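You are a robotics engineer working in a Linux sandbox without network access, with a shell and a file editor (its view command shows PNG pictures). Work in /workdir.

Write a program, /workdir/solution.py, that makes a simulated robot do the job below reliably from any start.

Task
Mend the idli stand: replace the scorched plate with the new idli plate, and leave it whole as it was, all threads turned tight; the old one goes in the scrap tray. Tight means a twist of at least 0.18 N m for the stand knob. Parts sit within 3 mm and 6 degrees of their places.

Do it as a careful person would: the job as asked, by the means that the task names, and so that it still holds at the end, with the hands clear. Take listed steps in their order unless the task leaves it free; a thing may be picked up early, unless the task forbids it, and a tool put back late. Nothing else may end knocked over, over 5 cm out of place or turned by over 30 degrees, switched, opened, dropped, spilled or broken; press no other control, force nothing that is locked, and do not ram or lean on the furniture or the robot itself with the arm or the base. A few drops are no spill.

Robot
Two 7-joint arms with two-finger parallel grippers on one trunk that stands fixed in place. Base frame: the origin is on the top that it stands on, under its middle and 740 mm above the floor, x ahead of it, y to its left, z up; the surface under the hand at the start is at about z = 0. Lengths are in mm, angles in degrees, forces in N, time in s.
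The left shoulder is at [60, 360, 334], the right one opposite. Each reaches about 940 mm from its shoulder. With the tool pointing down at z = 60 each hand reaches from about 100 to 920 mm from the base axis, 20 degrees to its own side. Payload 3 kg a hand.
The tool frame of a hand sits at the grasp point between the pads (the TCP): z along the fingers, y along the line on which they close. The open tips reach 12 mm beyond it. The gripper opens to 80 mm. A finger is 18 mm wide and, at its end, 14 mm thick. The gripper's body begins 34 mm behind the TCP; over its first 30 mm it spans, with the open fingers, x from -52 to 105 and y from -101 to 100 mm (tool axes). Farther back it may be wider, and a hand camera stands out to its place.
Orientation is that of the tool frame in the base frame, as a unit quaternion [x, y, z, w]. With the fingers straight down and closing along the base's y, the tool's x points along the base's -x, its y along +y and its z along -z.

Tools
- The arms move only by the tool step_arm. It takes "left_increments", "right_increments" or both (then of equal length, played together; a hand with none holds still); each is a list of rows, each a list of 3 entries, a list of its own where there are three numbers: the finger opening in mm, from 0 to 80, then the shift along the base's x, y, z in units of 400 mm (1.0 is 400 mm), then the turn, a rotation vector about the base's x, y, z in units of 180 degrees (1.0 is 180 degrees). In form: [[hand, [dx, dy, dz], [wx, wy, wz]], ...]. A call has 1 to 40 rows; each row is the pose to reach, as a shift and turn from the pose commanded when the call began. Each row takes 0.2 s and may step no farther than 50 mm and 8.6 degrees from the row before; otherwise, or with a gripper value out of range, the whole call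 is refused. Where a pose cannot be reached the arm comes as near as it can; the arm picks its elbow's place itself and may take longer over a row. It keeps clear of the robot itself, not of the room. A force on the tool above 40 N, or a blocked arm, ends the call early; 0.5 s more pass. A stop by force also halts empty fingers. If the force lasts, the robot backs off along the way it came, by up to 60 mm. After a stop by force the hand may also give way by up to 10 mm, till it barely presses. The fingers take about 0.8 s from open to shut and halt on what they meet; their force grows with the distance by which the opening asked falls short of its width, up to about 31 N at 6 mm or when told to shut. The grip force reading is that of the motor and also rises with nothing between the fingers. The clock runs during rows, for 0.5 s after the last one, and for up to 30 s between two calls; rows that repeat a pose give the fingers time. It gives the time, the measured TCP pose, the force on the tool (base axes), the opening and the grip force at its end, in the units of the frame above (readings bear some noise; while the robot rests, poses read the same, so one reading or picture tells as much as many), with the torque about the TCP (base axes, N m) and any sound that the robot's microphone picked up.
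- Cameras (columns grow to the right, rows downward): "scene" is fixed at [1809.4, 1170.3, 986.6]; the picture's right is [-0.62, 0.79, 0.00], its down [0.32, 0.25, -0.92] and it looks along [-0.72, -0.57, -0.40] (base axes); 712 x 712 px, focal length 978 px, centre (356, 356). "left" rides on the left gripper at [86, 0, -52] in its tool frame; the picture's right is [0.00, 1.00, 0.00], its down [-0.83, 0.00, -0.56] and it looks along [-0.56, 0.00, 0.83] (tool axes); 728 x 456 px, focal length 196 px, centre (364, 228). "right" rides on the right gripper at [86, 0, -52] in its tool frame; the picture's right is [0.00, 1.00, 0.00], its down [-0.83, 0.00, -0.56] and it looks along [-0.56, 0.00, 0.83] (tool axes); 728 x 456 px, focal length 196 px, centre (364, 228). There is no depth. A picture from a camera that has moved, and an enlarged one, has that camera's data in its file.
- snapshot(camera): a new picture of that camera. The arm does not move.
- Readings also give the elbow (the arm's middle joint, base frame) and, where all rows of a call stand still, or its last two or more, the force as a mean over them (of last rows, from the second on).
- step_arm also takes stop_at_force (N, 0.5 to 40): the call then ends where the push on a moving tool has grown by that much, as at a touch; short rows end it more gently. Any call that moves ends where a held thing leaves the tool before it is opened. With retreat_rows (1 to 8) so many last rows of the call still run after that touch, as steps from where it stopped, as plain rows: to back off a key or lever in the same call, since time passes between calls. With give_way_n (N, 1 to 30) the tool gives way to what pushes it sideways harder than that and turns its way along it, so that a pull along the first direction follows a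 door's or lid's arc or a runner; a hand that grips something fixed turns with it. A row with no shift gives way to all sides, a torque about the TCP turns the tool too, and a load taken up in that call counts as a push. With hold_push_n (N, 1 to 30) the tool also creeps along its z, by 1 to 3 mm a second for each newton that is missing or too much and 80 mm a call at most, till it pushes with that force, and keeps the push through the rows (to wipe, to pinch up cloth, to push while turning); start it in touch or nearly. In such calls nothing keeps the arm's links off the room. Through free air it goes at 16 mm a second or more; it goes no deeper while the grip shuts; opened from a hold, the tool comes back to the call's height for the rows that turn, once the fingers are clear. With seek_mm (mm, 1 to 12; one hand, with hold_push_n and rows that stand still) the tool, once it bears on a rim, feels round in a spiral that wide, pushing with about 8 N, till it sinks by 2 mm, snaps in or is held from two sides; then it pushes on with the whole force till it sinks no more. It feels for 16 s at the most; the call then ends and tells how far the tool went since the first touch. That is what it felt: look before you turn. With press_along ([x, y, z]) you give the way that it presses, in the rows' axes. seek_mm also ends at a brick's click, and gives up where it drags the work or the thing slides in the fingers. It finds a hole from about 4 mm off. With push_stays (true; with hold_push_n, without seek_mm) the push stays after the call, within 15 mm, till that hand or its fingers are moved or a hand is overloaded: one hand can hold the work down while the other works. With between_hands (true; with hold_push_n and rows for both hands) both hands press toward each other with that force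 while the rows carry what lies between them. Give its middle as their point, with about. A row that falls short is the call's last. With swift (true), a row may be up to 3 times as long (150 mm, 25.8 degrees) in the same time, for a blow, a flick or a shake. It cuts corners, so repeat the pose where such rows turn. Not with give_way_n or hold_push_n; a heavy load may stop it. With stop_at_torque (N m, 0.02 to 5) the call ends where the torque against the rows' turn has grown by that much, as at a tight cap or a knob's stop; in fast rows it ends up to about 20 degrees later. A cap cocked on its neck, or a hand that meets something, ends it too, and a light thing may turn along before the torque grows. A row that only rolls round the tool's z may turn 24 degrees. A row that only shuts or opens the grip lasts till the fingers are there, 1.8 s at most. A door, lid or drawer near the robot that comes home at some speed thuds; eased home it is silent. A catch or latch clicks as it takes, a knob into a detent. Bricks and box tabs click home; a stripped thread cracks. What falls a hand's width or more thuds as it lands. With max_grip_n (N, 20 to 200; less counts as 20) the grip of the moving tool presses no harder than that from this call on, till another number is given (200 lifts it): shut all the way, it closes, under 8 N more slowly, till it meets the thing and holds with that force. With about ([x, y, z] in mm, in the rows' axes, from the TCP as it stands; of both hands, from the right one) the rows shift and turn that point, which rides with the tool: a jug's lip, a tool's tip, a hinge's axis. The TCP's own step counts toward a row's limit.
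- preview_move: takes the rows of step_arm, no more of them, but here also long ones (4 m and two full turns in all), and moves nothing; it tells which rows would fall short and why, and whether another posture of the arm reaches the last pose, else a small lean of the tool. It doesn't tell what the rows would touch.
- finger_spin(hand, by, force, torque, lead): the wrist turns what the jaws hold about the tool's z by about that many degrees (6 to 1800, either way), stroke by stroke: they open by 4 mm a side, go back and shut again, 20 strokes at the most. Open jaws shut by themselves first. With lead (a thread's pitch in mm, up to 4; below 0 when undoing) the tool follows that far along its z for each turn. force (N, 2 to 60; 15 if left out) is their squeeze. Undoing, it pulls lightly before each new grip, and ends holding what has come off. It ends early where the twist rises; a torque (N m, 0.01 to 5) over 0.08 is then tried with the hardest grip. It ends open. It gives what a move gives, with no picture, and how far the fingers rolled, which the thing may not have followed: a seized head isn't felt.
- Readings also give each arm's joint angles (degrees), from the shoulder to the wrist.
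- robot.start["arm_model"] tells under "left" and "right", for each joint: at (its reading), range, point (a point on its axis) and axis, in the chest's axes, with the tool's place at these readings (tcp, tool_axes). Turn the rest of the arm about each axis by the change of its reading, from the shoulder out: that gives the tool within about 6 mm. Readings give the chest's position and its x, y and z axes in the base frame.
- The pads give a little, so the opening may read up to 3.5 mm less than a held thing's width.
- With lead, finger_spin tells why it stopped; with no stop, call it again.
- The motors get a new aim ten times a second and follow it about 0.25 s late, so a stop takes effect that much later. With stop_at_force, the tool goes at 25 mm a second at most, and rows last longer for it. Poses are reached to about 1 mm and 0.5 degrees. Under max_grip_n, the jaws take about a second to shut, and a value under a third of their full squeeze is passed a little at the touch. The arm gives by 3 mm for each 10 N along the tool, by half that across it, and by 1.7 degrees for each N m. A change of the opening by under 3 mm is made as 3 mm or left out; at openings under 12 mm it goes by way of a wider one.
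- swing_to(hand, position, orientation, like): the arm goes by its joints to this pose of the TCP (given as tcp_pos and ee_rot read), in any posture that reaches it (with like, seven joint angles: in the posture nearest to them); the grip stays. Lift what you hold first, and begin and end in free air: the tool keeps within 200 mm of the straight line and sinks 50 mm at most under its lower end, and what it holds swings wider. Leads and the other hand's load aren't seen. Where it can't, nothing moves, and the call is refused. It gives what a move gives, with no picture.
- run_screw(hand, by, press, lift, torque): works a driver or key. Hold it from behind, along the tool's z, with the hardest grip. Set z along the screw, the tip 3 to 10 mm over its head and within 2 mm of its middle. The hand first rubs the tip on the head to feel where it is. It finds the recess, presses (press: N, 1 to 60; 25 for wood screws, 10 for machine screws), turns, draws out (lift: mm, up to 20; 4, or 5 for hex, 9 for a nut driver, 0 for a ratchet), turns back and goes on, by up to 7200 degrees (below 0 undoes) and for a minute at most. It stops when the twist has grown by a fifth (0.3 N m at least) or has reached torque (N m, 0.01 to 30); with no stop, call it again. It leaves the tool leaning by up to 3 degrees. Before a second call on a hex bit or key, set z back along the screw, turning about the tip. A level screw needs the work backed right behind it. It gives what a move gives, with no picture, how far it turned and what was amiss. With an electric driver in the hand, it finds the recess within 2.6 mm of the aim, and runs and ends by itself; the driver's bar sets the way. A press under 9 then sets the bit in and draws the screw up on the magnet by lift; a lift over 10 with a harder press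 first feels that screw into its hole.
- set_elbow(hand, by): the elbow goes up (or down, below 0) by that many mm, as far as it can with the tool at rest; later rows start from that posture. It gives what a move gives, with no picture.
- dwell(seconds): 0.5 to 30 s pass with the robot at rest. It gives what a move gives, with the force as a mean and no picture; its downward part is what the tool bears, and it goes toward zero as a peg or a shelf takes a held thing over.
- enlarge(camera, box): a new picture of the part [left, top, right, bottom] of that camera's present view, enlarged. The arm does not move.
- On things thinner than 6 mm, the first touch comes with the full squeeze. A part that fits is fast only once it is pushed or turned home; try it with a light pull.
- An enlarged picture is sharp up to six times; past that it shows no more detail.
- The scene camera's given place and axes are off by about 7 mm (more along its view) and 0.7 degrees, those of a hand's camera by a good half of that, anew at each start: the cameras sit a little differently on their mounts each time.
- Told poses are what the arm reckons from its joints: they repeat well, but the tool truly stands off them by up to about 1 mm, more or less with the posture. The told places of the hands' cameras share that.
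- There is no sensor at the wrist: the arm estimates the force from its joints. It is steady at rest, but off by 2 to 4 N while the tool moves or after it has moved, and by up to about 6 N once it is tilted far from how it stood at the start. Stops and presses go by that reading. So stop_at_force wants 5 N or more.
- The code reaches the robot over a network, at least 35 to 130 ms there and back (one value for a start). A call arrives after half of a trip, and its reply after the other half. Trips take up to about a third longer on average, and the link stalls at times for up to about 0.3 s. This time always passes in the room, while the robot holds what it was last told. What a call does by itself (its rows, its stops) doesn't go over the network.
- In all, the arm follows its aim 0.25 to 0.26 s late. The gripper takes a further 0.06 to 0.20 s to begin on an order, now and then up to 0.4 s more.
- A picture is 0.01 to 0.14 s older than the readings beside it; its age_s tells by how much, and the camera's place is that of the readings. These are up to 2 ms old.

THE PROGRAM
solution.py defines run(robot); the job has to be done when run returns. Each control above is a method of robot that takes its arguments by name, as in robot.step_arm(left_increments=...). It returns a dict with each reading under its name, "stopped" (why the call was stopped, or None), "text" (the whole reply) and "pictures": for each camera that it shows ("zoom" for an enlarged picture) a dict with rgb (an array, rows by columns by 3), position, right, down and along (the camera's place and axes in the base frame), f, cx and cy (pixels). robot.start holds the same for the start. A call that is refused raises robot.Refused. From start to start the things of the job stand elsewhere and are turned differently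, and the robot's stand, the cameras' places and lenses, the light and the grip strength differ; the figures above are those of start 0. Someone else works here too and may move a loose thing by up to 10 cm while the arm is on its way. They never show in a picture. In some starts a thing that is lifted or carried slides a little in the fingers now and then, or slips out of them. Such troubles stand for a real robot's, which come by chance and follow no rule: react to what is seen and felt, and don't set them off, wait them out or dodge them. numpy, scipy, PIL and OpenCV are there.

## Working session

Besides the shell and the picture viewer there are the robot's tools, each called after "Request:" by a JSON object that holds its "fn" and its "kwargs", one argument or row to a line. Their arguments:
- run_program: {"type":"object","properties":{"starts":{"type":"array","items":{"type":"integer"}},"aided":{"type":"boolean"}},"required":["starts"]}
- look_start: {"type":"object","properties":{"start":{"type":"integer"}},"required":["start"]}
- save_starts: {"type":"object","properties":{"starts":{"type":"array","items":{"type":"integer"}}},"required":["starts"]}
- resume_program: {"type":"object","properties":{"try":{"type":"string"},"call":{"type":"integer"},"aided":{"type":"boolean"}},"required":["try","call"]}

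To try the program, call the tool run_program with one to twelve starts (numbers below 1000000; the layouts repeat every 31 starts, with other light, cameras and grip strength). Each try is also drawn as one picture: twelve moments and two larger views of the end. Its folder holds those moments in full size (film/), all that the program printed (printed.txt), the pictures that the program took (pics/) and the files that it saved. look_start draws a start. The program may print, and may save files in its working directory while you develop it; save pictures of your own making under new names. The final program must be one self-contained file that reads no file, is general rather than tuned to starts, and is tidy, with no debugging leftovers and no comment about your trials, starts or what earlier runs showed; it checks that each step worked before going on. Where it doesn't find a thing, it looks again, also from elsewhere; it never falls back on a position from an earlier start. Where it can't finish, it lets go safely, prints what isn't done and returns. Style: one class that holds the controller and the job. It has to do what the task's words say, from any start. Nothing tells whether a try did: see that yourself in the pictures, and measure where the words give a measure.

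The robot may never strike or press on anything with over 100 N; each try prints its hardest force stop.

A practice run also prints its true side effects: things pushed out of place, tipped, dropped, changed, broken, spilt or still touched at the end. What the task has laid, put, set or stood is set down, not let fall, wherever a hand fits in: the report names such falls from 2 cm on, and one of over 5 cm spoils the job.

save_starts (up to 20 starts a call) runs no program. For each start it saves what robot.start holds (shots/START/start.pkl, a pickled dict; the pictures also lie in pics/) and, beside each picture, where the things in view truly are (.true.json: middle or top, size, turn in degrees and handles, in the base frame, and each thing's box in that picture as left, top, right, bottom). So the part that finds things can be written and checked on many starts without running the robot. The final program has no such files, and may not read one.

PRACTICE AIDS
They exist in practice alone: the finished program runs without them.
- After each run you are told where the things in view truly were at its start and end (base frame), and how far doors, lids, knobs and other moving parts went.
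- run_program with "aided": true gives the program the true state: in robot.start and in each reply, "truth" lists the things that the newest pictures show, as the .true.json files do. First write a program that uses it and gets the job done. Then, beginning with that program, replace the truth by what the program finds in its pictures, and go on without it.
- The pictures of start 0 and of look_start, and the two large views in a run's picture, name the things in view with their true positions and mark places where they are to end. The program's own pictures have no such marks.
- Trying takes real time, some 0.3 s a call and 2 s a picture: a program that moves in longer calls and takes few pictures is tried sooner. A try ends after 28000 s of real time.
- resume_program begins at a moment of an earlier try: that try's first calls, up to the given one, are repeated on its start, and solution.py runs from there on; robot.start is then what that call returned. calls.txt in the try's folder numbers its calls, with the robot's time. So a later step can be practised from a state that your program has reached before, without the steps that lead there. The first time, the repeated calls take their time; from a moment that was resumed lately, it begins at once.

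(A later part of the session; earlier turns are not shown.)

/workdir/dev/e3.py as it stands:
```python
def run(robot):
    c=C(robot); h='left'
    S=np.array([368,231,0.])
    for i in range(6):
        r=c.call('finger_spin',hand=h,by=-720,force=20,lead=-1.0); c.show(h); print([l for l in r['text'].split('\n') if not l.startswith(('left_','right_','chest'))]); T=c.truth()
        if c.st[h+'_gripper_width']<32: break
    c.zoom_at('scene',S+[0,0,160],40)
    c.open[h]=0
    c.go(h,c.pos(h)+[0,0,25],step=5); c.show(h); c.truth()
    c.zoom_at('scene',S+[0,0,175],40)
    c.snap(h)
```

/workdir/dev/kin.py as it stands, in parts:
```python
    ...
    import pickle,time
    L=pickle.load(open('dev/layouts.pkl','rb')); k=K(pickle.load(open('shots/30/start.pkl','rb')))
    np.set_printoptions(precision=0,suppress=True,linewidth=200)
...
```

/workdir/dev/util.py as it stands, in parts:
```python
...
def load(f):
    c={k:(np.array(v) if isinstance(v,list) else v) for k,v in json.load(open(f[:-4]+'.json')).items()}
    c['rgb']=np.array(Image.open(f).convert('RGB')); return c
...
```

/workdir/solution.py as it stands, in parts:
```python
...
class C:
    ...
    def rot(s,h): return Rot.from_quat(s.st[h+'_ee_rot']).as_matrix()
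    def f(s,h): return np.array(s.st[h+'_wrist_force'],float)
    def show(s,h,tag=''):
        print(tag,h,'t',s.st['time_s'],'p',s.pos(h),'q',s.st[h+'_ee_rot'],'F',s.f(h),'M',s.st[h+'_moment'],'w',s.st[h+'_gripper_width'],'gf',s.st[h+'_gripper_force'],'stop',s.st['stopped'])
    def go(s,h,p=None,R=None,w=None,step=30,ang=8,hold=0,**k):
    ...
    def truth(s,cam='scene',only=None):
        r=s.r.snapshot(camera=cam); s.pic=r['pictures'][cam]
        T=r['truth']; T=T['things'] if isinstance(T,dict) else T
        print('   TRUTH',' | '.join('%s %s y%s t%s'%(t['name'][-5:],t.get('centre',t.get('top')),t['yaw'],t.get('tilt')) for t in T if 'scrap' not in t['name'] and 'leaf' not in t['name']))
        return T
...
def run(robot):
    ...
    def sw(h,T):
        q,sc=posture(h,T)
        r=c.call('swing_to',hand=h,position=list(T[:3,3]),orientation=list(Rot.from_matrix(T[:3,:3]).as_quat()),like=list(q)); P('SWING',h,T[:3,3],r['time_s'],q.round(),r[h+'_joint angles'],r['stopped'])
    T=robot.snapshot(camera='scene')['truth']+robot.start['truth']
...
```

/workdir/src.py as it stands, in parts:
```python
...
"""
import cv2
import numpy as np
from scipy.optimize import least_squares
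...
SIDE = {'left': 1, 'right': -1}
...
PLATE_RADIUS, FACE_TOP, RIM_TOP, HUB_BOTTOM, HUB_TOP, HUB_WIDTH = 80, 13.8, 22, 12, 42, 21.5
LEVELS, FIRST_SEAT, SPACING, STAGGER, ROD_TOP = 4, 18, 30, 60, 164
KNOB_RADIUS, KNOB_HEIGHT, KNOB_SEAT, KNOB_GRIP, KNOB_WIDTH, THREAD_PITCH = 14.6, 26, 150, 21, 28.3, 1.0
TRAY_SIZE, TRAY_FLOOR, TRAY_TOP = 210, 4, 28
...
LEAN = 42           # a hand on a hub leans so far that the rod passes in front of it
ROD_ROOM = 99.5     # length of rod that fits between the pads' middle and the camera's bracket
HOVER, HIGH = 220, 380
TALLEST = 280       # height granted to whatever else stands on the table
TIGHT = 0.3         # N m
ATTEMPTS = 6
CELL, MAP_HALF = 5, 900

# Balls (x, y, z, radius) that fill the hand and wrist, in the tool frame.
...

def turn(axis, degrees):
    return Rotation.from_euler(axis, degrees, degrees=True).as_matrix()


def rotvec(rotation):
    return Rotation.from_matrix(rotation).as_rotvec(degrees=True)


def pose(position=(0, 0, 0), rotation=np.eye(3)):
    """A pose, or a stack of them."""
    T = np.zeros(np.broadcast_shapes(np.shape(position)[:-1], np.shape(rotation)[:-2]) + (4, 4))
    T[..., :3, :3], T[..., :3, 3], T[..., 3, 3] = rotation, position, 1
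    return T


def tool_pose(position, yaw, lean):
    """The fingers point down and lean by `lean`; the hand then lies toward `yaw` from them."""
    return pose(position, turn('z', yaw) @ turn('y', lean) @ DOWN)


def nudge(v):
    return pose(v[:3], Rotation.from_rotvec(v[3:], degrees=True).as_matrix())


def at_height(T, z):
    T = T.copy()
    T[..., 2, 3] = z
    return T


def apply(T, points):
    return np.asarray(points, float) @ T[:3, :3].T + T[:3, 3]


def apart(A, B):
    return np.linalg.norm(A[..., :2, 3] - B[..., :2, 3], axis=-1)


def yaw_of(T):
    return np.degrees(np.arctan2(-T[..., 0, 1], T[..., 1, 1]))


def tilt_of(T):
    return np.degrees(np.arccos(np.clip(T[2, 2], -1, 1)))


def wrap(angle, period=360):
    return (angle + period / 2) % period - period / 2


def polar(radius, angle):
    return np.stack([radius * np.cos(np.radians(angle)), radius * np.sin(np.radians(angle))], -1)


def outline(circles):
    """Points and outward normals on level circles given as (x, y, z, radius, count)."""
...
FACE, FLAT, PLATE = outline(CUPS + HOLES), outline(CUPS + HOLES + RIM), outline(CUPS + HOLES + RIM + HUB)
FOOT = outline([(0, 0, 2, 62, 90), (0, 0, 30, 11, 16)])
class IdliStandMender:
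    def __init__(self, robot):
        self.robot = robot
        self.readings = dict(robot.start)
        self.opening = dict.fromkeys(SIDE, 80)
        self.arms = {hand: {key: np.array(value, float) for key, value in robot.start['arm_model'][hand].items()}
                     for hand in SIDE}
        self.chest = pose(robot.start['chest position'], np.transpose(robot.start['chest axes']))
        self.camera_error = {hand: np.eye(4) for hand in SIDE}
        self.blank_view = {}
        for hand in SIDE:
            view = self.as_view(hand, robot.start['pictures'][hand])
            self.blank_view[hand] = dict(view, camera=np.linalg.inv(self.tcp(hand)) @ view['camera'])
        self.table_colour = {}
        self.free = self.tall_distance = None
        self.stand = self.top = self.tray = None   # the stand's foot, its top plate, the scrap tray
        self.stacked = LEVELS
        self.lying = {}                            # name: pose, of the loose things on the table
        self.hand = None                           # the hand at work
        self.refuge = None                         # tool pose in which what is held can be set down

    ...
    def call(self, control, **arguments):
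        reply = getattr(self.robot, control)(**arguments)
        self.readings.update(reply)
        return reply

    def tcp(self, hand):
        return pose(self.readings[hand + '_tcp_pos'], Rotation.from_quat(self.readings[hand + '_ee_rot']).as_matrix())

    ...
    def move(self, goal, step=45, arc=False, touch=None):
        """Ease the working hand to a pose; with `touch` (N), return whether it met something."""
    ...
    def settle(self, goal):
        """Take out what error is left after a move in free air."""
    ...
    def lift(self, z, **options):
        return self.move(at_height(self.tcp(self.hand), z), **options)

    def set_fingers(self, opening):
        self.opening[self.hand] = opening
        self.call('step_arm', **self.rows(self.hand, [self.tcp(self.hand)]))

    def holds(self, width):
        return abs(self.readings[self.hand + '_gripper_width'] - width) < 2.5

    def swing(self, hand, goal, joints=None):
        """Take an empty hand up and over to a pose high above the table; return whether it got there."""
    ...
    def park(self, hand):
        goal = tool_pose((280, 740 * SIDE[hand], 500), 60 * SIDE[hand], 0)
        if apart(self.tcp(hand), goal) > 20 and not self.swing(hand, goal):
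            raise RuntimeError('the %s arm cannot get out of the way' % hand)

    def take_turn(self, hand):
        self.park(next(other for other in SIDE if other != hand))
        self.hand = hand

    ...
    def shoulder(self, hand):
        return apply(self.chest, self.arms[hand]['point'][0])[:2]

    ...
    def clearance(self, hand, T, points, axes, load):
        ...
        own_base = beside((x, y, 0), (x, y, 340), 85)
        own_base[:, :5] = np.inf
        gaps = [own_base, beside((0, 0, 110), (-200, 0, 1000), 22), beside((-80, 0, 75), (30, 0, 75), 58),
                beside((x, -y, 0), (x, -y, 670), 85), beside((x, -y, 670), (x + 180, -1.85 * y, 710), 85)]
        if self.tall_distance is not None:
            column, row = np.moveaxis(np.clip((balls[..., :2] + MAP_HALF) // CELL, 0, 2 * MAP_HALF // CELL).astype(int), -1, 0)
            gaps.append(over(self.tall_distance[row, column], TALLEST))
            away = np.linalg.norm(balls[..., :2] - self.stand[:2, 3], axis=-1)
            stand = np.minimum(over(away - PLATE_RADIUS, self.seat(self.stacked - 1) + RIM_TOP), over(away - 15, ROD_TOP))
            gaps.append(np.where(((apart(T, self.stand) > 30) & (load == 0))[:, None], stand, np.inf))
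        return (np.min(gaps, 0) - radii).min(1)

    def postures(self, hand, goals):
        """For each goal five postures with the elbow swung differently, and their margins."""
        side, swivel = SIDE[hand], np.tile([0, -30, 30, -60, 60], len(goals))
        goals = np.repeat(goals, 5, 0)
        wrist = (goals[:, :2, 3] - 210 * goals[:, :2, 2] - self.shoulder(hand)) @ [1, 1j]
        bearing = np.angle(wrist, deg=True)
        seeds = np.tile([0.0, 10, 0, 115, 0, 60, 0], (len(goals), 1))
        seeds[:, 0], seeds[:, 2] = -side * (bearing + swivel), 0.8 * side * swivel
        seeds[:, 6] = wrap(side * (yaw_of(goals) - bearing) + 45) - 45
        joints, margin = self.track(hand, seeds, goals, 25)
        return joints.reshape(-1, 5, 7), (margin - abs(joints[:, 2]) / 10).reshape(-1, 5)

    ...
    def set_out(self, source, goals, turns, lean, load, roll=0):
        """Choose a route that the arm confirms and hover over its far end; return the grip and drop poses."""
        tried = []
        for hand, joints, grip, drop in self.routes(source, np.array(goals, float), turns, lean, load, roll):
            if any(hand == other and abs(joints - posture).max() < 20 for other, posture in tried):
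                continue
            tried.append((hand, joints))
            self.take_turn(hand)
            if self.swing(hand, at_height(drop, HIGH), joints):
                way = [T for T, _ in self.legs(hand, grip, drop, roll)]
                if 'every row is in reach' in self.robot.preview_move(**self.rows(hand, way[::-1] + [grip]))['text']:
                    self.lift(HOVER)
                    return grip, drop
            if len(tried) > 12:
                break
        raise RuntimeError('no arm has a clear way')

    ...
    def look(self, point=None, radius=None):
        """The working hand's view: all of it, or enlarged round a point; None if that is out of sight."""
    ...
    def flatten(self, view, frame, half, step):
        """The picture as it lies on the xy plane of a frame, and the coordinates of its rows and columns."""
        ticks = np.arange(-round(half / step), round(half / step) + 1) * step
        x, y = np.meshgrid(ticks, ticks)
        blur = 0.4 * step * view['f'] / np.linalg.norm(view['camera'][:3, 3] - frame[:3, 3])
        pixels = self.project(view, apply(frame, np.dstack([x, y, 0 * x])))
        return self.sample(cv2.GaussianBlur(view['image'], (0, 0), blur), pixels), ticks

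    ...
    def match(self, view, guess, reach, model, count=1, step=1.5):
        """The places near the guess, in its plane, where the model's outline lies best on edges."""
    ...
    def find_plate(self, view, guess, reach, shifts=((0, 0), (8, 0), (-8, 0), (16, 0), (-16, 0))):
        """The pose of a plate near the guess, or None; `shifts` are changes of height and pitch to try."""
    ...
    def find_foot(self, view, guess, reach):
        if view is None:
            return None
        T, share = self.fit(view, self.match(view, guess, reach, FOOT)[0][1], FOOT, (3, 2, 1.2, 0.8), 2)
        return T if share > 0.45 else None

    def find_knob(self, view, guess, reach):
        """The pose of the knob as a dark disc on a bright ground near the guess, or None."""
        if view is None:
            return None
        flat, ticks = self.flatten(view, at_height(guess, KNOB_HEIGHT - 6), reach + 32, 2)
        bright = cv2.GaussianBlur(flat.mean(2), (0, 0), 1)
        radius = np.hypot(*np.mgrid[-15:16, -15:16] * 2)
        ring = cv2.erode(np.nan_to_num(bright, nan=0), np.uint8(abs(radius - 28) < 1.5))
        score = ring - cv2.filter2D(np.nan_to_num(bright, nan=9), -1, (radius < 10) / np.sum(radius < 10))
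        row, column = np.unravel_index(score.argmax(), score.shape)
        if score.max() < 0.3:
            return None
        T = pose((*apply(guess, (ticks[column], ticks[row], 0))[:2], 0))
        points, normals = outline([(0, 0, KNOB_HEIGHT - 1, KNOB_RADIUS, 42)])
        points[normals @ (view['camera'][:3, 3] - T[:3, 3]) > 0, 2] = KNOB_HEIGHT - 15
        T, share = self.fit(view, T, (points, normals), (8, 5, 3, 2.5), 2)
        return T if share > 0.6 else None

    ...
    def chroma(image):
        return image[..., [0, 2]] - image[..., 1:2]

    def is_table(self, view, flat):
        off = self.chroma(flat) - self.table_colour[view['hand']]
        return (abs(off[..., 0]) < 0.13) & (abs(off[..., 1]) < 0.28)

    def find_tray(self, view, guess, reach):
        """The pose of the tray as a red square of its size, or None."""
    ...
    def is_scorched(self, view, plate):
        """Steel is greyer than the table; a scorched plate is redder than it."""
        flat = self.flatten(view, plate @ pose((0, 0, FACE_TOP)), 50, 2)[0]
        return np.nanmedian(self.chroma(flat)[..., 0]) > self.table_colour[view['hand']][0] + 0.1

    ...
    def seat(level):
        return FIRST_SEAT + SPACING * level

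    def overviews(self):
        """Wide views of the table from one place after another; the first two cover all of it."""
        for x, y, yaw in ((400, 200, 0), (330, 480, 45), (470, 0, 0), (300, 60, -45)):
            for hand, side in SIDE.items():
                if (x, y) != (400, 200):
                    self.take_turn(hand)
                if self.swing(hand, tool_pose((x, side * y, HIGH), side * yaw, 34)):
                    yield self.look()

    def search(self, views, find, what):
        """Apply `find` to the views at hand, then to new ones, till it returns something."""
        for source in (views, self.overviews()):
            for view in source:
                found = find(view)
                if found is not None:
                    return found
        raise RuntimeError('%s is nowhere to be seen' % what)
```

```bash
cd /workdir; python - <<'E'
s=open('src.py').read()
i=s.index("    def overviews(self):")
s=s[:i]+'''    def overviews(self):
        """Wide views of the table from one place after another; the first two cover all of it."""
        for x, y, yaw in ((400, 200, 0), (330, 480, 45), (500, 0, 0), (300, 60, -30)):
            for hand, side in SIDE.items():
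                self.take_turn(hand)
                if self.swing(hand, tool_pose((x, side * y, HIGH), side * yaw, UPRIGHT_CAMERA)):
                    view = self.look()
                    if hand not in self.table_colour:
                        self.learn_table_colour(view)
                    yield view

    def learn_table_colour(self, view):
        colours = self.chroma(self.flatten(view, pose((300, 0, 0)), 400, 5)[0][:, 45:115]).reshape(-1, 2)
        colours = colours[np.isfinite(colours).all(1)]
        counts, red, blue = np.histogram2d(*colours.T, bins=(np.arange(-1, 1.5, 0.05), np.arange(-2, 1, 0.1)))
        i, j = np.unravel_index(cv2.blur(counts, (3, 3)).argmax(), counts.shape)
        self.table_colour[view['hand']] = np.median(colours[(abs(colours - (red[i], blue[j])) < (0.15, 0.3)).all(1)], 0)

    def go_over(self, point, hands=SIDE, yaw=None, z=HIGH):
        """Bring a camera as nearly over a point as an arm comfortably can, if asked at about that yaw."""
        ticks = np.arange(-240, 241, 60)
        dx, dy, yaws = (a.ravel() for a in np.meshgrid(ticks, ticks, np.arange(-180, 180, 30)))
        goals = tool_pose(np.c_[point[0] + dx, point[1] + dy, np.full(len(dx), z)], yaws, UPRIGHT_CAMERA)
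        goals[:, :2, 3] += polar(42, yaws)
        options = []
        for hand in hands:
            joints, margin = self.postures(hand, goals, [0])
            cost = np.hypot(dx, dy) + 10 * (45 - margin[:, 0]) + abs(joints[:, 0, 4]) - 30 * (hand == self.hand)
            cost += 0 if yaw is None else 3 * abs(wrap(yaws - yaw))
            options += [(cost[i], hand, goals[i], joints[i, 0]) for i in np.argsort(cost)[:4]]
        for _, hand, goal, joints in sorted(options, key=lambda option: option[0]):
            self.take_turn(hand)
            if self.swing(hand, at_height(goal, HIGH), joints):
                if z < HIGH:
                    self.lift(z)
                return self.call('dwell', seconds=0.5)
        raise RuntimeError('no arm gets a view of %s' % np.round(point[:2]))

    def search(self, what, suspects, confirm, views=()):
        """Go over each place that a wide view suggests till `confirm` finds the thing there."""
        seen = []
        for batch in itertools.chain([views], ([view] for view in self.overviews())):
            hints = sorted((hint for view in batch for hint in suspects(view)), key=lambda hint: -hint[0])
            for guess in [guess for _, guess in hints][:4]:
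                if sum(apart(guess, other) < 30 for other in seen) < 2:
                    seen.append(guess)
                    found = confirm(guess)
                    if found is not None:
                        return found
        raise RuntimeError('the %s is nowhere to be seen' % what)

    def search_stand(self, views=()):
        def suspects(view):
            if not self.stack:
                return self.match(view, pose((300, 0, 0)), 600, FOOT, 3, 2.5)
            return self.match(view, pose((300, 0, self.seat(len(self.stack) - 1))), 600, FLAT, 2, 2.5)

        def confirm(guess):
            self.go_over(guess[:2, 3])
            return self.see_stand(guess, 40)

        self.search('stand', suspects, confirm, views)

    def search_plate(self, views=()):
        """The pose of a plate on the table that is none of those already known."""
        def unknown(T):
            known = [other for name, other in self.lying.items() if name != KNOB]
            return all(apart(T, other) > 70 for other in known + [self.stand])

        def suspects(view):
            return [hint for hint in self.match(view, pose((300, 0, 3)), 600, FLAT, 6, 2.5) if unknown(hint[1])]

        def confirm(guess):
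            outward = (guess - self.stand)[:2, 3] / apart(guess, self.stand)
            self.go_over(guess[:2, 3] + outward * max(0, 190 - apart(guess, self.stand)))
            plate = self.find_plate(self.look(apply(guess, (0, 0, FACE_TOP)), 125), guess, 30)
            return plate if plate is not None and unknown(plate) and plate[2, 3] < 45 else None

        return self.search('plate', suspects, confirm, views)

    def search_knob(self):
        def suspects(view):
            return self.dark_spots(view, pose((300, 0, 0)), 600)

        def confirm(guess):
            self.go_over(guess[:2, 3])
            return self.find_knob(self.look(guess[:3, 3], 70), guess, 30)

        return self.search(KNOB, suspects, confirm)

    def search_tray(self, views=()):
        def suspects(view):
            tray = self.find_tray(view, pose((300, 0, 0)), 500)
            return [] if tray is None else [(1, tray)]

        return self.search('scrap tray', suspects, lambda tray: tray, views)

    def see_stand(self, guess, reach):
        """Look at the stand from where the hand is and note its place; return how many plates are on it, or None."""
        expected = len(self.stack)
        view = self.look((*guess[:2, 3], self.seat(expected - 1) + FACE_TOP), PLATE_RADIUS + 15 + reach)
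        for count in sorted(range(LEVELS + 1), key=lambda count: abs(count - expected)):
            if count == 0:
                top = self.find_foot(view, pose((*guess[:2, 3], 0)), reach)
            else:
                top = self.find_plate(view, pose((*guess[:2, 3], self.seat(count - 1))), reach)
                count = top is not None and int(round((top[2, 3] - FIRST_SEAT) / SPACING)) + 1
                if not 0 < count <= LEVELS or abs(top[2, 3] - self.seat(count - 1)) > 12 or tilt_of(top) > 5:
                    continue
            if top is not None:
                self.top, self.stand = top, pose((*apply(top, (0, 0, FACE_TOP))[:2], 0))
                self.top_scorched = count > 0 and self.is_scorched(view, top)
                return count
        return None

    def calibrate(self, hand):
        """Find how the camera truly sits on its hand, from views of the top plate from several sides."""
        bearing = np.angle((self.stand[:2, 3] - self.shoulder(hand)) @ [1, 1j], deg=True)
        told, seen = [], []
        for yaw, aside, z in ((0, 0, HIGH), (-75, 70, 300), (75, -70, 300), (-150, 0, 300), (40, 90, HIGH), (-40, -90, 300)):
            yaw = bearing + SIDE[hand] * yaw
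            self.go_over(self.stand[:2, 3] + polar(aside, yaw + 90), [hand], yaw, z)
            view = self.look(apply(self.top, (0, 0, FACE_TOP)), PLATE_RADIUS + 25)
            plate = self.find_plate(view, pose((*self.top[:2, 3], self.seat(LEVELS - 1))), 20)
            if plate is not None:
                told.append(view['told'])
                seen.append(np.linalg.inv(view['camera']) @ plate @ pose((0, 0, FACE_TOP)))
            if len(told) == 4:
                break
        if len(told) < 3:
            raise RuntimeError('the %s camera does not see the stand well' % hand)

        def miss(v):
            plates = np.array(told) @ nudge(v) @ np.array(seen)
            places, tilts = plates[:, :3, 3], np.degrees(plates[:, :2, 2])
            return np.r_[(places - places.mean(0)).ravel() / 0.2, (tilts - tilts.mean(0)).ravel() / 0.25, tilts.mean(0) / 0.3,
                         (places[:, 2].mean() - self.seat(LEVELS - 1) - FACE_TOP) / 0.3, v[:3] / 4, v[3:] / 0.4]

        self.camera_error[hand] = nudge(least_squares(miss, np.zeros(6), loss='soft_l1').x)
        self.top = told[-1] @ self.camera_error[hand] @ seen[-1] @ pose((0, 0, -FACE_TOP))
        self.stand = pose((*self.top[:2, 3], 0))

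    def draw_map(self, views):
        """Mark the bare table, and the bright things other than stand and plate, which count as tall."""
        free = bright = False
        for view in views:
            flat, ticks = self.flatten(view, pose(), MAP_HALF, CELL)
            cells, eye = np.dstack(np.meshgrid(ticks, ticks)), view['camera'][:3, 3]
            table = self.is_table(view, flat)
            known = np.zeros_like(table)
            for T, top in [(self.stand, ROD_TOP)] + [(T, HUB_TOP + 20) for T in self.lying.values()]:
                for z in np.linspace(0, top, 8):
                    known |= np.linalg.norm(cells + (eye[:2] - cells) * z / eye[2] - T[:2, 3], axis=2) < PLATE_RADIUS + 15
            free |= table
            bright |= ~table & ~known & (flat[..., 1] > np.median(flat[table][:, 1]) - 0.35)
        self.free = cv2.morphologyEx(np.uint8(free), cv2.MORPH_CLOSE, np.ones((3, 3)))
        tall = cv2.morphologyEx(np.uint8(bright) & ~self.free, cv2.MORPH_OPEN, np.ones((3, 3)))
        self.tall_distance = CELL * cv2.distanceTransform(1 - tall, cv2.DIST_L2, 5)

    def survey(self):
        views = list(itertools.islice(self.overviews(), 2))
        self.search_stand(views)
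        for hand in sorted(SIDE, key=lambda hand: hand != self.hand):
            self.calibrate(hand)
        self.lying[NEW] = self.search_plate(views)
        self.tray = self.search_tray(views)
        self.draw_map(views)

    def free_spots(self, radius):
        """Bare places for a thing of that radius, those near the stand first."""
        ticks = np.arange(-MAP_HALF, MAP_HALF + 1, CELL)
        cells = np.dstack(np.meshgrid(ticks, ticks))[::7, ::7].reshape(-1, 2)
        room = CELL * cv2.distanceTransform(self.free, cv2.DIST_L2, 5)[::7, ::7].ravel()
        taken = [(self.stand, PLATE_RADIUS + 25), (self.tray, 0.65 * TRAY_SIZE)] + [(T, 20) for T in self.blocked]
        for name, T in self.lying.items():
            taken.append((T, 40) if name == KNOB else (T, PLATE_RADIUS + self.overlap(T)))
        for T, size in taken:
            room = np.minimum(room, np.linalg.norm(cells - T[:2, 3], axis=1) - size)
        spots = cells[(room > radius + 20) & (cells[:, 0] > 120)]
        spots = spots[np.argsort(np.linalg.norm(spots - self.stand[:2, 3], axis=1))]
        if not len(spots):
            raise RuntimeError('the table has no room left')
        return np.r_[spots[:12], spots[12:140:6]]

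    def overlap(self, plate):
        """How far a plate on the table has to come out to be clear of the stand."""
        return max(0, 2 * PLATE_RADIUS + 8 - apart(plate, self.stand))

    def check_spot(self, spot, radius):
        view = self.look((*spot[:2, 3], 0), radius + 25)
        flat, ticks = self.flatten(view, at_height(pose(spot[:3, 3]), 0), radius + 8, 3)
        other = ~self.is_table(view, flat) & np.isfinite(flat[..., 0]) & (np.hypot(ticks, ticks[:, None]) < radius + 8)
        if cv2.erode(np.uint8(other), np.ones((5, 5))).any():
            self.blocked.append(spot)
            raise RuntimeError('something lies where it meant to set down')

    def check_stand(self):
        count = self.see_stand(self.stand, 12)
        if count is None:
            count = self.see_stand(self.stand, 120)
        if count != len(self.stack):
            raise RuntimeError('the stand is not as it was left')

    # ------------------------------------------------------------------ handling plates

    def hub_grip(self, plate, like, depth):
        """The tool pose, turned like another, with the pads' middle that deep under the top of the hub."""
        lean = np.cross((0, 0, 1), plate[:3, 2]) * (tilt_of(plate) > 1.5)
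        rotation = Rotation.from_rotvec(lean).as_matrix() @ like[:3, :3]
        return pose(apply(plate, (0, 0, HUB_TOP - depth)) - rotation @ (0, 0, PAD_MIDDLE), rotation)

    def deepest_grip(self, level):
        return min(GRIP_DEPTH, ROD_ROOM - ROD_TOP + self.seat(level) + HUB_TOP)

    def see_lying(self, name, reach):
        """Look for a thing on the table where it was last seen, and note its pose."""
        guess = self.lying.pop(name)
        self.missing = name
        if name == KNOB:
            found = self.find_knob(self.look(guess[:3, 3], reach + 40), guess, reach)
        else:
            found = self.find_plate(self.look(apply(guess, (0, 0, FACE_TOP)), reach + 90), guess, reach)
        if found is None or apart(found, guess) > reach + 10:
            raise RuntimeError('the %s is not where it was' % name)
        self.lying[name], self.missing = found, None
        return found

    def close_on(self, name, width):
        self.set_fingers(0)
        if not self.holds(width):
            raise RuntimeError('the fingers missed the %s' % name)
        self.lying.pop(name, None)
        self.missing = name

    def push(self, goal, step, touch, slack=4):
        """Go to a pose against light drag, as on the rod; fail where something bars the way."""
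        for _ in range(4):
            before = self.tcp(self.hand)
            if not self.move(goal, step, touch=touch):
                return
            if np.linalg.norm(self.tcp(self.hand)[:3, 3] - goal[:3, 3]) < slack:
                return
            if np.linalg.norm(self.tcp(self.hand)[:3, 3] - before[:3, 3]) < 3:
                break
        raise RuntimeError('something is in the way of the %s hand' % self.hand)

    def see_held(self, held):
        """The pose in the tool frame of the plate in the hand, given where it should be."""
        self.call('dwell', seconds=0.5)
        if not self.holds(HUB_WIDTH):
            raise RuntimeError('the plate has slipped out')
        tcp = self.tcp(self.hand)
        plate = self.find_plate(self.look(apply(tcp @ held, (0, 0, FACE_TOP)), PLATE_RADIUS + 15), tcp @ held, 10,
                                ((0, 0), (-4, 0), (0, 8), (0, -8), (-8, 0), (0, 16), (0, -16)))
        return held if plate is None else np.linalg.inv(tcp) @ plate

    def fetch_from_stand(self, grip):
        """Draw the top plate off the rod; return its pose in the tool frame."""
        grip = self.hub_grip(self.top, grip, self.deepest_grip(len(self.stack) - 1))
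        self.move(at_height(grip, HOVER))
        self.push(at_height(grip, grip[2, 3] + 12), 20, None)
        self.settle(at_height(grip, grip[2, 3] + 12))
        self.push(grip, 5, 6, 2)
        self.close_on(self.stack[-1], HUB_WIDTH)
        self.stack.pop()
        self.refuge = self.tcp(self.hand)
        self.push(at_height(self.refuge, HOVER), 8, 12)
        return np.linalg.inv(self.refuge) @ self.top

    def fetch_from_table(self, name, grip, depth):
        """Take up a plate that lies on the table; return its pose in the tool frame."""
        self.move(at_height(grip, HOVER), arc=True)
        if apart(self.see_lying(name, 110), grip) > 25:
            raise RuntimeError('the %s has been moved' % name)
        near = self.hub_grip(self.lying[name], grip, depth)
        self.move(at_height(near, near[2, 3] + 60))
        self.call('dwell', seconds=0.5)
        plate = self.see_lying(name, 20)
        grip = self.hub_grip(plate, grip, depth)
        self.settle(at_height(grip, grip[2, 3] + 25))
        self.push(grip, 8, 6, 2)
        self.close_on(name, HUB_WIDTH)
        self.refuge = self.tcp(self.hand)
        held = np.linalg.inv(self.refuge) @ plate
        outward = (plate - self.stand)[:3, 3] * (1, 1, 0) / apart(plate, self.stand)
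        if self.overlap(plate) and self.stack:
            self.refuge = pose(outward * self.overlap(plate) + (0, 0, 1)) @ self.refuge
            self.push(self.refuge, 8, 10)
        self.push(at_height(self.refuge, self.refuge[2, 3] + 15), 5, 12)
        self.refuge = self.level_pose(self.refuge @ held, 0) @ np.linalg.inv(held)
        self.move(at_height(self.refuge, HOVER), 30)
        return held

    @staticmethod
    def level_pose(T, z):
        return pose((*T[:2, 3], z), turn('z', yaw_of(T)))

    def set_down(self, goal):
        """Lower what is held till it stands, which should be at the goal, and let go of it."""
        self.move(at_height(goal, goal[2, 3] + 15), 30)
        for _ in range(3):
            if not self.move(at_height(goal, goal[2, 3] - 5), 5, touch=5) or self.tcp(self.hand)[2, 3] < goal[2, 3] + 3:
                break
        else:
            raise RuntimeError('something lies under what it is setting down')
        self.release()

    def release(self):
        self.set_fingers(80)
        self.refuge = None
        self.lift(HOVER, step=30)
        self.call('dwell', seconds=0.5)

    def lay_plate(self, name, held, drop, floor):
        """Carry the held plate to the drop pose, and lay it on the table or in the tray."""
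        held = self.see_held(held)
        plate = self.level_pose(drop @ held, floor)
        plate[:2, 3] = drop[:2, 3]
        self.move(at_height(plate @ np.linalg.inv(held), HOVER), 30, arc=True)
        self.refuge = plate @ np.linalg.inv(held)
        self.set_down(plate @ np.linalg.inv(self.see_held(held)))
        self.lying[name] = plate
        self.see_lying(name, 25)

    def choose_place(self, name, source):
        """Plan the way from a point to the scrap tray or a bare spot; return grip, drop and the floor's height."""
        height = HUB_TOP - GRIP_DEPTH + PAD_MIDDLE * np.cos(np.radians(LEAN))
        turns = np.arange(-120, 121, 30)
        if name == SCORCHED and not self.stranded:
            grip, drop = self.set_out(source, [(*self.tray[:2, 3], TRAY_FLOOR + height)], turns, LEAN, PLATE_RADIUS)
            tray = self.find_tray(self.look(), self.tray, 120)
            self.tray = self.search_tray() if tray is None else tray
            if tray is None or apart(tray, drop) > 30:
                raise RuntimeError('the scrap tray has been moved')
            drop[:2, 3] = tray[:2, 3]
            return grip, drop, TRAY_FLOOR
        grip, drop = self.set_out(source, [(*spot, height) for spot in self.free_spots(PLATE_RADIUS)], turns, LEAN, PLATE_RADIUS)
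        self.check_spot(drop, PLATE_RADIUS)
        return grip, drop, 0

    def unstack(self):
        """Move the top plate to a bare spot or, if it is the scorched one, to the scrap tray."""
        level, name = len(self.stack) - 1, self.stack[-1]
        grip, drop, floor = self.choose_place(name, (*self.stand[:2, 3], self.seat(level) + HUB_TOP))
        self.move(at_height(grip, HOVER), arc=True)
        self.call('dwell', seconds=0.5)
        self.check_stand()
        if apart(self.stand, grip) > 25:
            raise RuntimeError('the stand has been moved')
        self.plate_yaws[level] = yaw_of(self.top)
        if self.top_scorched and name != SCORCHED:
            self.stack[-1] = SCORCHED
            self.wanted[level] = NEW
            return
        self.lay_plate(name, self.fetch_from_stand(grip), drop, floor)

    def shift(self, name):
        """Move a plate on the table to a bare spot or, if it is the scorched one, to the scrap tray."""
        grip, drop, floor = self.choose_place(name, apply(self.lying[name], (0, 0, HUB_TOP)))
        self.lay_plate(name, self.fetch_from_table(name, grip, GRIP_DEPTH), drop, floor)

    def wanted_yaw(self, level):
        """The yaw that keeps the stack's stagger, by the median of what the plates had."""
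        yaws = np.array([yaw - STAGGER * k for k, yaw in self.plate_yaws.items()])
        return yaws[0] + np.median(wrap(yaws - yaws[0], 120)) + STAGGER * level

    def restack(self):
        """Thread the next plate onto the rod."""
        level = len(self.stack)
        name, yaw = self.wanted[level], self.wanted_yaw(level)
        twist = wrap(yaw - yaw_of(self.lying[name]), 120)
        grip, drop = self.set_out(apply(self.lying[name], (0, 0, HUB_TOP)), [(*self.stand[:2, 3], self.seat(level) + HUB_TOP + 5)],
                                  [t for t in (twist - 120, twist, twist + 120) if abs(t) < 165], LEAN, PLATE_RADIUS)
        self.call('dwell', seconds=0.5)
        self.check_stand()
        if apart(self.stand, drop) > 25:
            raise RuntimeError('the stand has been moved')
        held = self.fetch_from_table(name, grip, GRIP_DEPTH if level else GRIP_DEPTH / 2)

        def seated(held):
            plate = self.level_pose(drop @ held, self.seat(level))
            plate = plate @ pose(rotation=turn('z', wrap(yaw - yaw_of(plate), 120)))
            plate[:2, 3] = self.stand[:2, 3]
            return plate @ np.linalg.inv(held)

        held = self.see_held(held)
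        self.move(at_height(seated(held), HOVER), 30, arc=True)
        held = self.see_held(held)
        goal = seated(held)
        self.thread(goal, ROD_TOP - self.seat(level) - HUB_BOTTOM)
        lowest = ROD_TOP - ROD_ROOM + PAD_MIDDLE * np.cos(np.radians(LEAN))
        self.push(at_height(self.tcp(self.hand), max(goal[2, 3] - 2, lowest)), 8, 6, 6)
        self.release()
        self.stack.append(name)
        self.missing = None
        self.check_stand()

    def thread(self, goal, rise):
        """Get the held thing's bore over the tip of the rod, which it meets that far above the goal."""
        rings = [(0, 0)] + [(1.5, a) for a in range(0, 360, 60)] + [(3, a) for a in range(0, 360, 45)]
        for radius, angle in rings:
            over = pose((*polar(radius, angle), rise + 4)) @ goal
            self.move(over, 10)
            self.settle(over)
            self.move(at_height(over, over[2, 3] - 14), 3, touch=6)
            if self.tcp(self.hand)[2, 3] < over[2, 3] - 11:
                return
            self.lift(over[2, 3], step=5)
        raise RuntimeError('the bore does not find the rod')

    # ------------------------------------------------------------------ handling the knob

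    def take_knob_off(self):
        grip, drop = self.set_out((*self.stand[:2, 3], KNOB_SEAT + KNOB_GRIP), [(*spot, KNOB_GRIP) for spot in self.free_spots(40)],
                                  np.arange(-60, 61, 30), 0, 20, ROLL)
        self.move(at_height(grip, HOVER), arc=True)
        self.call('dwell', seconds=0.5)
        self.check_stand()
        grip[:2, 3] = self.stand[:2, 3]
        self.set_fingers(50)
        self.settle(at_height(grip, grip[2, 3] + 25))
        self.push(grip, 8, 6, 2)
        self.set_fingers(0)
        if not self.holds(KNOB_WIDTH):
            raise RuntimeError('the fingers missed the knob')
        for _ in range(4):
            if 'come off' in (self.call('finger_spin', hand=self.hand, by=-1440, force=25, lead=-THREAD_PITCH)['stopped'] or ''):
                break
        else:
            raise RuntimeError('the knob does not come off')
        self.knob_on, self.missing = False, KNOB
        self.set_fingers(0)
        self.push(at_height(self.tcp(self.hand), HOVER - 15), 5, 10)
        self.move(at_height(drop, HOVER - 15), 30, arc=True)
        self.refuge = drop
        self.set_down(drop)
        self.lying[KNOB] = pose((*drop[:2, 3], 0))
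        self.see_lying(KNOB, 25)

    def put_knob_on(self):
        grip, drop = self.set_out((*self.lying[KNOB][:2, 3], KNOB_GRIP), [(*self.stand[:2, 3], KNOB_SEAT + KNOB_GRIP)],
                                  np.arange(-60, 61, 30), 0, 20, ROLL)
        self.call('dwell', seconds=0.5)
        self.check_stand()
        drop[:2, 3] = self.stand[:2, 3]
        self.move(at_height(grip, HOVER), arc=True)
        self.call('dwell', seconds=0.5)
        grip[:2, 3] = self.see_lying(KNOB, 110)[:2, 3]
        self.move(at_height(grip, 110))
        self.call('dwell', seconds=0.5)
        grip[:2, 3] = self.see_lying(KNOB, 20)[:2, 3]
        self.set_fingers(50)
        self.settle(at_height(grip, grip[2, 3] + 25))
        self.push(grip, 8, 6, 2)
        self.close_on(KNOB, KNOB_WIDTH)
        self.refuge = self.tcp(self.hand)
        self.lift(HOVER - 15, step=30)
        self.move(at_height(drop, HOVER - 15), 30, arc=True)
        self.move(at_height(drop, ROD_TOP + KNOB_GRIP + 4), 10)
        self.settle(at_height(drop, ROD_TOP + KNOB_GRIP + 4))
        self.move(drop, 3, touch=6)
        for _ in range(4):
            if self.call('finger_spin', hand=self.hand, by=1440, force=25, lead=THREAD_PITCH, torque=TIGHT)['stopped']:
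                break
        self.knob_on, self.missing = True, None
        self.release()

    # ------------------------------------------------------------------ the job

    def next_step(self):
        """The step that the state of things calls for, or None when all is done."""
        if self.tall_distance is None:
            return self.survey
        if SCORCHED not in self.lying and self.missing != SCORCHED:
            if self.knob_on:
                return self.take_knob_off
            if self.stack[-1] == SCORCHED and self.overlap(self.lying[NEW]) and tilt_of(self.lying[NEW]) > 2:
                return lambda: self.shift(NEW)
            return self.unstack
        if len(self.stack) < LEVELS:
            return self.restack
        return None if self.knob_on else self.put_knob_on

    def mend(self):
        while (step := self.next_step()) is not None:
            step()
        for hand in SIDE:
            self.park(hand)


def run(robot):
    IdliStandMender(robot).mend()
'''
s=s.replace("import cv2\n","import itertools\n\nimport cv2\n",1)
s=s.replace('''HOVER, HIGH = 220, 380''','''UPRIGHT_CAMERA = 34  # at this lean the hand's camera looks straight down
PAD_MIDDLE, GRIP_DEPTH = 3, 4
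ROLL = 75           # how far the wrist must be free to roll either way on the knob
HOVER, HIGH = 220, 380''')
s=s.replace('''CELL, MAP_HALF = 5, 900''','''CELL, MAP_HALF = 5, 900
KNOB, NEW, SCORCHED = 'knob', 'new plate', 'scorched plate\'''')
s=s.replace('''        self.stacked = LEVELS
''','''        self.stack = ['plate %d' % (level + 1) for level in range(LEVELS)]
        self.wanted = list(self.stack)
        self.plate_yaws = {}
        self.knob_on, self.top_scorched, self.stranded = True, False, False
        self.missing = None
        self.blocked = []
''')
s=s.replace("self.seat(self.stacked - 1)","self.seat(len(self.stack) - 1)")
s=s.replace('''    def postures(self, hand, goals):
        """For each goal five postures with the elbow swung differently, and their margins."""
        side, swivel = SIDE[hand], np.tile([0, -30, 30, -60, 60], len(goals))
        goals = np.repeat(goals, 5, 0)''','''    def postures(self, hand, goals, swivels=(0, -30, 30, -60, 60)):
        """For each goal, postures with the elbow swung aside by about those angles, and their margins."""
        side, swivel = SIDE[hand], np.tile(swivels, len(goals))
        goals = np.repeat(goals, len(swivels), 0)''')
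s=s.replace("joints.reshape(-1, 5, 7), (margin - abs(joints[:, 2]) / 10).reshape(-1, 5)","joints.reshape(-1, len(swivels), 7), (margin - abs(joints[:, 2]) / 10).reshape(-1, len(swivels))")
i=s.index("    def find_knob"); j=s.index("        points, normals = outline([(0, 0, KNOB_HEIGHT - 1")
s=s[:i]+'''    def dark_spots(self, view, guess, reach):
        """Places near the guess where something of the knob's size is darker than all that is round it."""
        flat, ticks = self.flatten(view, pose((*guess[:2, 3], KNOB_HEIGHT - 8)), reach + 32, 2)
        bright = cv2.GaussianBlur(flat.mean(2), (0, 0), 1)
        radius = np.hypot(*np.mgrid[-15:16, -15:16] * 2)
        ring = cv2.erode(np.nan_to_num(bright, nan=0), np.uint8(abs(radius - 28) < 1.5))
        score = ring - cv2.filter2D(np.nan_to_num(bright, nan=9), -1, (radius < 10) / np.sum(radius < 10))
        rows, columns = np.nonzero((score > 0.25) & (score == cv2.dilate(score, np.ones((21, 21)))))
        return [(score[r, c], pose((*guess[:2, 3] + (ticks[c], ticks[r]), 0))) for r, c in zip(rows, columns)]

    def find_knob(self, view, guess, reach):
        """The pose of the knob standing near the guess, or None."""
        spots = self.dark_spots(view, guess, reach) if view else []
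        if not spots:
            return None
        T = max(spots, key=lambda spot: spot[0])[1]
'''+s[j:]
s=s.replace('''def turn(axis, degrees):
    return Rotation.from_euler(axis, degrees, degrees=True).as_matrix()''','''def turn(axis, degrees):
    return Rotation.from_rotvec(np.multiply.outer(degrees, np.eye(3)['xyz'.index(axis)]), degrees=True).as_matrix()''')
open('src.py','w').write(s)
E
cat > dev/tail.py <<'E'


# ---- development harness (not part of the final program)
import time, traceback, pickle, os
def _fmt(x):
    if isinstance(x,np.ndarray) and x.shape==(4,4):
        return '<%.1f %.1f %.1f y%.1f t%.1f>'%(*x[:3,3],yaw_of(x),tilt_of(x) if x[2,2]>0 else 180-tilt_of(x))
    if isinstance(x,np.ndarray): return np.array2string(x,precision=1,suppress_small=True,separator=',').replace(' ','') if x.size<9 else 'arr'
    if isinstance(x,(tuple,list)): return '('+','.join(_fmt(v) for v in x[:6])+')'
    if isinstance(x,dict): return 'view' if 'image' in x else '{}'
    if isinstance(x,(float,np.floating)): return '%.2f'%x
    return 'fn' if callable(x) else str(x)
class Dev(IdliStandMender):
    def __init__(s,robot):
        s.logf=open('log.txt','w'); s.depth=0; s.n=0
        class R:
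            Refused=robot.Refused; start=robot.start
            def __getattr__(_,name):
                def f(**k):
                    s.n+=1
                    try: r=getattr(robot,name)(**k)
                    except robot.Refused as e: s.log('REFUSED',name,e); raise
                    h=k.get('hand') or ('left' if 'left_increments' in k else 'right')
                    if name=='preview_move' and 'every' not in r['text']: s.log('PREVIEW',r['text'][:260])
                    if r.get('stopped') or name=='finger_spin' or r.get('sound'):
                        s.log('STOP',name,h,r[h+'_tcp_pos'],'F',r[h+'_wrist_force'],'M',r[h+'_moment'],'w',r[h+'_gripper_width'],str(r['stopped'])[:110],{a:b for a,b in r.items() if a in('fingers rolled','strokes','sound')})
                    extra=[a for a in r if not a.startswith(('left_','right_','chest','time_s','stopped','text','pictures','truth','every','fingers rolled','strokes')) and 'would fall' not in a]
                    if extra: s.log('EXTRA',{a:r[a] for a in extra})
                    return r
                return f
        super().__init__(R())
    def log(s,*a): print('%4d %6.1f'%(s.n,s.readings['time_s']),'. '*s.depth+' '.join(map(str,a)),file=s.logf,flush=True)
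    def truth(s):
        if 'truth' not in s.robot.start: return
        T=s.robot.snapshot(camera=s.hand)['truth']
        s.log('TRUTH',' | '.join('%s %s y%s t%s'%(t['name'][-10:],t['centre'],t['yaw'],t.get('tilt')) for t in T if 'scrap' not in t['name'] and 'leaf' not in t['name']).replace('.0',''))
    def dump(s):
        pickle.dump({k:v for k,v in s.__dict__.items() if k not in('robot','logf','readings')},open('state_%03d.pkl'%s.n,'wb'))
def _wrap(name,enter):
    f=getattr(IdliStandMender,name,None)
    if f is None: return
    def g(s,*a,**k):
        if enter:
            if s.depth==0: s.dump()
            s.log('>',name,*[_fmt(v) for v in a]); s.depth+=1
        t=time.process_time()
        try: r=f(s,*a,**k)
        except Exception as e:
            if enter: s.log('!',name,repr(e))
            raise
        finally: s.depth-=enter
        if not enter: s.log(name,s.hand[0],*[_fmt(v) for v in a if name in('see_lying','close_on','thread','calibrate')],'->',_fmt(r),*_more(s,name,a))
        elif s.depth==0: s.truth()
        return r
    setattr(Dev,name,g)
def _more(s,name,a):
    if name=='calibrate': X=s.camera_error[a[0]]; return [X[:3,3].round(2),rotvec(X[:3,:3]).round(2),_fmt(s.top)]
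    if name=='see_stand': return [_fmt(s.top),s.top_scorched,'q%.2f'%s.q]
    if name in('see_lying','see_held'): return ['q%.2f'%s.q]+([_fmt(s.tcp(s.hand)@s.lastheld)] if name=='see_held' else [])
    if name in('close_on','thread','set_down'): return [_fmt(s.tcp(s.hand)),s.readings[s.hand+'_gripper_width'],s.readings[s.hand+'_gripper_force']]
    if name=='set_out': return [np.round(s.readings[s.hand+'_joint angles']).astype(int)]
    return []
_fit=IdliStandMender.fit
def _f(s,*a,**k):
    r=_fit(s,*a,**k); s.q=r[1]; return r
Dev.fit=_f; Dev.q=0
_sh=IdliStandMender.see_held
def _h(s,*a):
    s.lastheld=_sh(s,*a); return s.lastheld
IdliStandMender.see_held=_h
for _n in 'survey take_knob_off put_knob_on tighten unstack restack shift recover flip right_knob inspect search_plate search_stand search_knob'.split(): _wrap(_n,1)
for _n in 'calibrate see_stand see_lying see_held close_on thread set_out search_tray'.split(): _wrap(_n,0)
def run(robot):
    if RESUME:
        st=pickle.load(open(RESUME,'rb')); s0=pickle.load(open(os.path.dirname(RESUME)+'/start.pkl','rb'))
        now=dict(robot.start); robot.start={**s0,**({'truth':[]} if 'truth' in now else {})}
        d=Dev(robot); d.readings.update(now); d.__dict__.update(st); d.depth=0
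    else:
        pickle.dump({k:v for k,v in robot.start.items() if k!='truth'},open('start.pkl','wb')); d=Dev(robot)
    try: HOOK(d) if HOOK else d.mend()
    except Exception: d.log(traceback.format_exc()[-900:]); print('FAILED')
RESUME=None; HOOK=None
E
cat > dev/mk.sh <<'E'
#!/bin/bash
# usage: mk.sh [extra python text]
cd /workdir; (cat src.py dev/tail.py; echo "$1") > solution.py; python -c "import ast;ast.parse(open('solution.py').read())" && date
E
chmod +x dev/mk.sh; dev/mk.sh "HOOK=lambda d:(d.survey(),d.dump())"
```

```text
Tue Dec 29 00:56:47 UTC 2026
```

Request:
{"fn": "run_program", "kwargs": {
  "starts": [3,0,1]
}}

```text
start 3: the program ran to its end; ended at 88 s after 51 calls; force stops 0; side effects: none; picture: runs/015_start3/film.png
truly, at the start (base frame, mm): idli stand foot middle [369.0, 232.0, 82.0], turned -36.0 degrees; idli plate middle [245.0, 368.0, 21.0], turned -78.0 degrees; idli plate middle [369.0, 232.0, 69.0], turned 24.0 degrees; idli plate middle [368.0, 232.0, 99.0], turned -36.0 degrees; idli plate middle [369.0, 232.0, 129.0], turned 24.0 degrees; stand knob middle [369.0, 232.0, 163.0], turned -36.0 degrees; scorched plate middle [369.0, 232.0, 39.0], turned -36.0 degrees; scrap top [270.0, -13.0, 4.0], turned -89.0 degrees; idli stand leaflet middle [660.0, 242.0, 133.0], turned -85.0 degrees; scrap tray middle [270.0, -13.0, 14.0], turned -89.0 degrees
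truly, at the end (base frame, mm): idli stand foot middle [369.0, 232.0, 82.0], turned -36.0 degrees; idli plate middle [245.0, 368.0, 21.0], turned -78.0 degrees; idli plate middle [369.0, 232.0, 69.0], turned 24.0 degrees; idli plate middle [368.0, 232.0, 99.0], turned -36.0 degrees; idli plate middle [369.0, 232.0, 129.0], turned 24.0 degrees; stand knob middle [369.0, 232.0, 163.0], turned -36.0 degrees; scorched plate middle [369.0, 232.0, 39.0], turned -36.0 degrees; scrap top [270.0, -13.0, 4.0], turned -89.0 degrees

start 0: the program ran to its end; ended at 154 s after 68 calls; force stops 0; side effects: none; picture: runs/015_start0/film.png
truly, at the start (base frame, mm): idli stand foot middle [372.0, -166.0, 82.0], turned 34.0 degrees; idli plate middle [221.0, -155.0, 21.0], turned 91.0 degrees; idli plate middle [372.0, -165.0, 69.0], turned 94.0 degrees; idli plate middle [371.0, -165.0, 99.0], turned 34.0 degrees; idli plate middle [371.0, -165.0, 129.0], turned 94.0 degrees; stand knob middle [372.0, -166.0, 163.0], turned 34.0 degrees; scorched plate middle [372.0, -166.0, 39.0], turned 34.0 degrees; scrap top [196.0, 125.0, 4.0], turned 11.0 degrees
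truly, at the end (base frame, mm): idli stand foot middle [372.0, -166.0, 82.0], turned 34.0 degrees; idli plate middle [221.0, -155.0, 21.0], turned 91.0 degrees; idli plate middle [372.0, -165.0, 69.0], turned 94.0 degrees; idli plate middle [371.0, -165.0, 99.0], turned 34.0 degrees; idli plate middle [371.0, -165.0, 129.0], turned 94.0 degrees; stand knob middle [372.0, -166.0, 163.0], turned 34.0 degrees; scorched plate middle [372.0, -166.0, 39.0], turned 34.0 degrees; scrap top [196.0, 125.0, 4.0], turned 11.0 degrees
FAILED

start 1: the program ran to its end; ended at 168 s after 69 calls; force stops 0; side effects: none; picture: runs/015_start1/film.png
truly, at the start (base frame, mm): idli stand foot middle [258.0, 187.0, 82.0], turned -145.0 degrees; idli plate middle [358.0, 203.0, 21.0], turned -153.0 degrees; idli plate middle [259.0, 187.0, 69.0], turned -75.0 degrees; idli plate middle [259.0, 187.0, 99.0], turned -134.0 degrees; idli plate middle [259.0, 187.0, 129.0], turned -73.0 degrees; stand knob middle [258.0, 187.0, 163.0], turned -125.0 degrees; scorched plate middle [258.0, 187.0, 39.0], turned -127.0 degrees; scrap top [237.0, -123.0, 4.0], turned -54.0 degrees; idli stand leaflet middle [651.0, 0.0, 133.0], turned -99.0 degrees
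truly, at the end (base frame, mm): idli stand foot middle [258.0, 187.0, 82.0], turned -145.0 degrees; idli plate middle [358.0, 203.0, 21.0], turned -153.0 degrees; idli plate middle [259.0, 187.0, 69.0], turned -75.0 degrees; idli plate middle [259.0, 187.0, 99.0], turned -134.0 degrees; idli plate middle [259.0, 187.0, 129.0], turned -73.0 degrees; stand knob middle [258.0, 187.0, 163.0], turned -125.0 degrees; scorched plate middle [258.0, 187.0, 39.0], turned -127.0 degrees; scrap top [237.0, -123.0, 4.0], turned -54.0 degrees; scrap tray middle [237.0, -123.0, 14.0], turned -54.0 degrees
FAILED
```

```bash
cd /workdir; for s in 3 0 1; do grep -v '^  \|^Trace\|^$' runs/015_start$s/log.txt | cut -c1-200; ls runs/015_start$s/pics/*.png | xargs -n1 basename | tr '\n' ' '; echo; done
```

```text
000_left.png 000_right.png 000_scene.png 006_left.png 010_right.png 014_zoom.png 018_zoom.png 023_zoom.png 029_zoom.png 035_zoom.png 041_zoom.png 046_zoom.png 052_zoom.png 058_zoom.png 063_zoom.png 
RuntimeError: the stand is nowhere to be seen
000_left.png 000_right.png 000_scene.png 006_left.png 010_right.png 013_zoom.png 017_zoom.png 021_zoom.png 025_zoom.png 029_left.png 033_zoom.png 037_right.png 041_zoom.png 045_left.png 049_zoom.png 053_right.png 057_zoom.png 061_left.png 065_zoom.png 069_right.png 073_zoom.png 077_left.png 080_zoom.png 084_right.png 087_zoom.png 
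RuntimeError: the stand is nowhere to be seen
000_left.png 000_right.png 000_scene.png 004_left.png 008_right.png 012_zoom.png 016_zoom.png 020_zoom.png 024_zoom.png 028_left.png 032_zoom.png 036_right.png 040_zoom.png 044_left.png 048_zoom.png 052_right.png 056_zoom.png 060_zoom.png 064_left.png 068_zoom.png 072_right.png 076_zoom.png 080_left.png 083_zoom.png 087_right.png 090_zoom.png 
```

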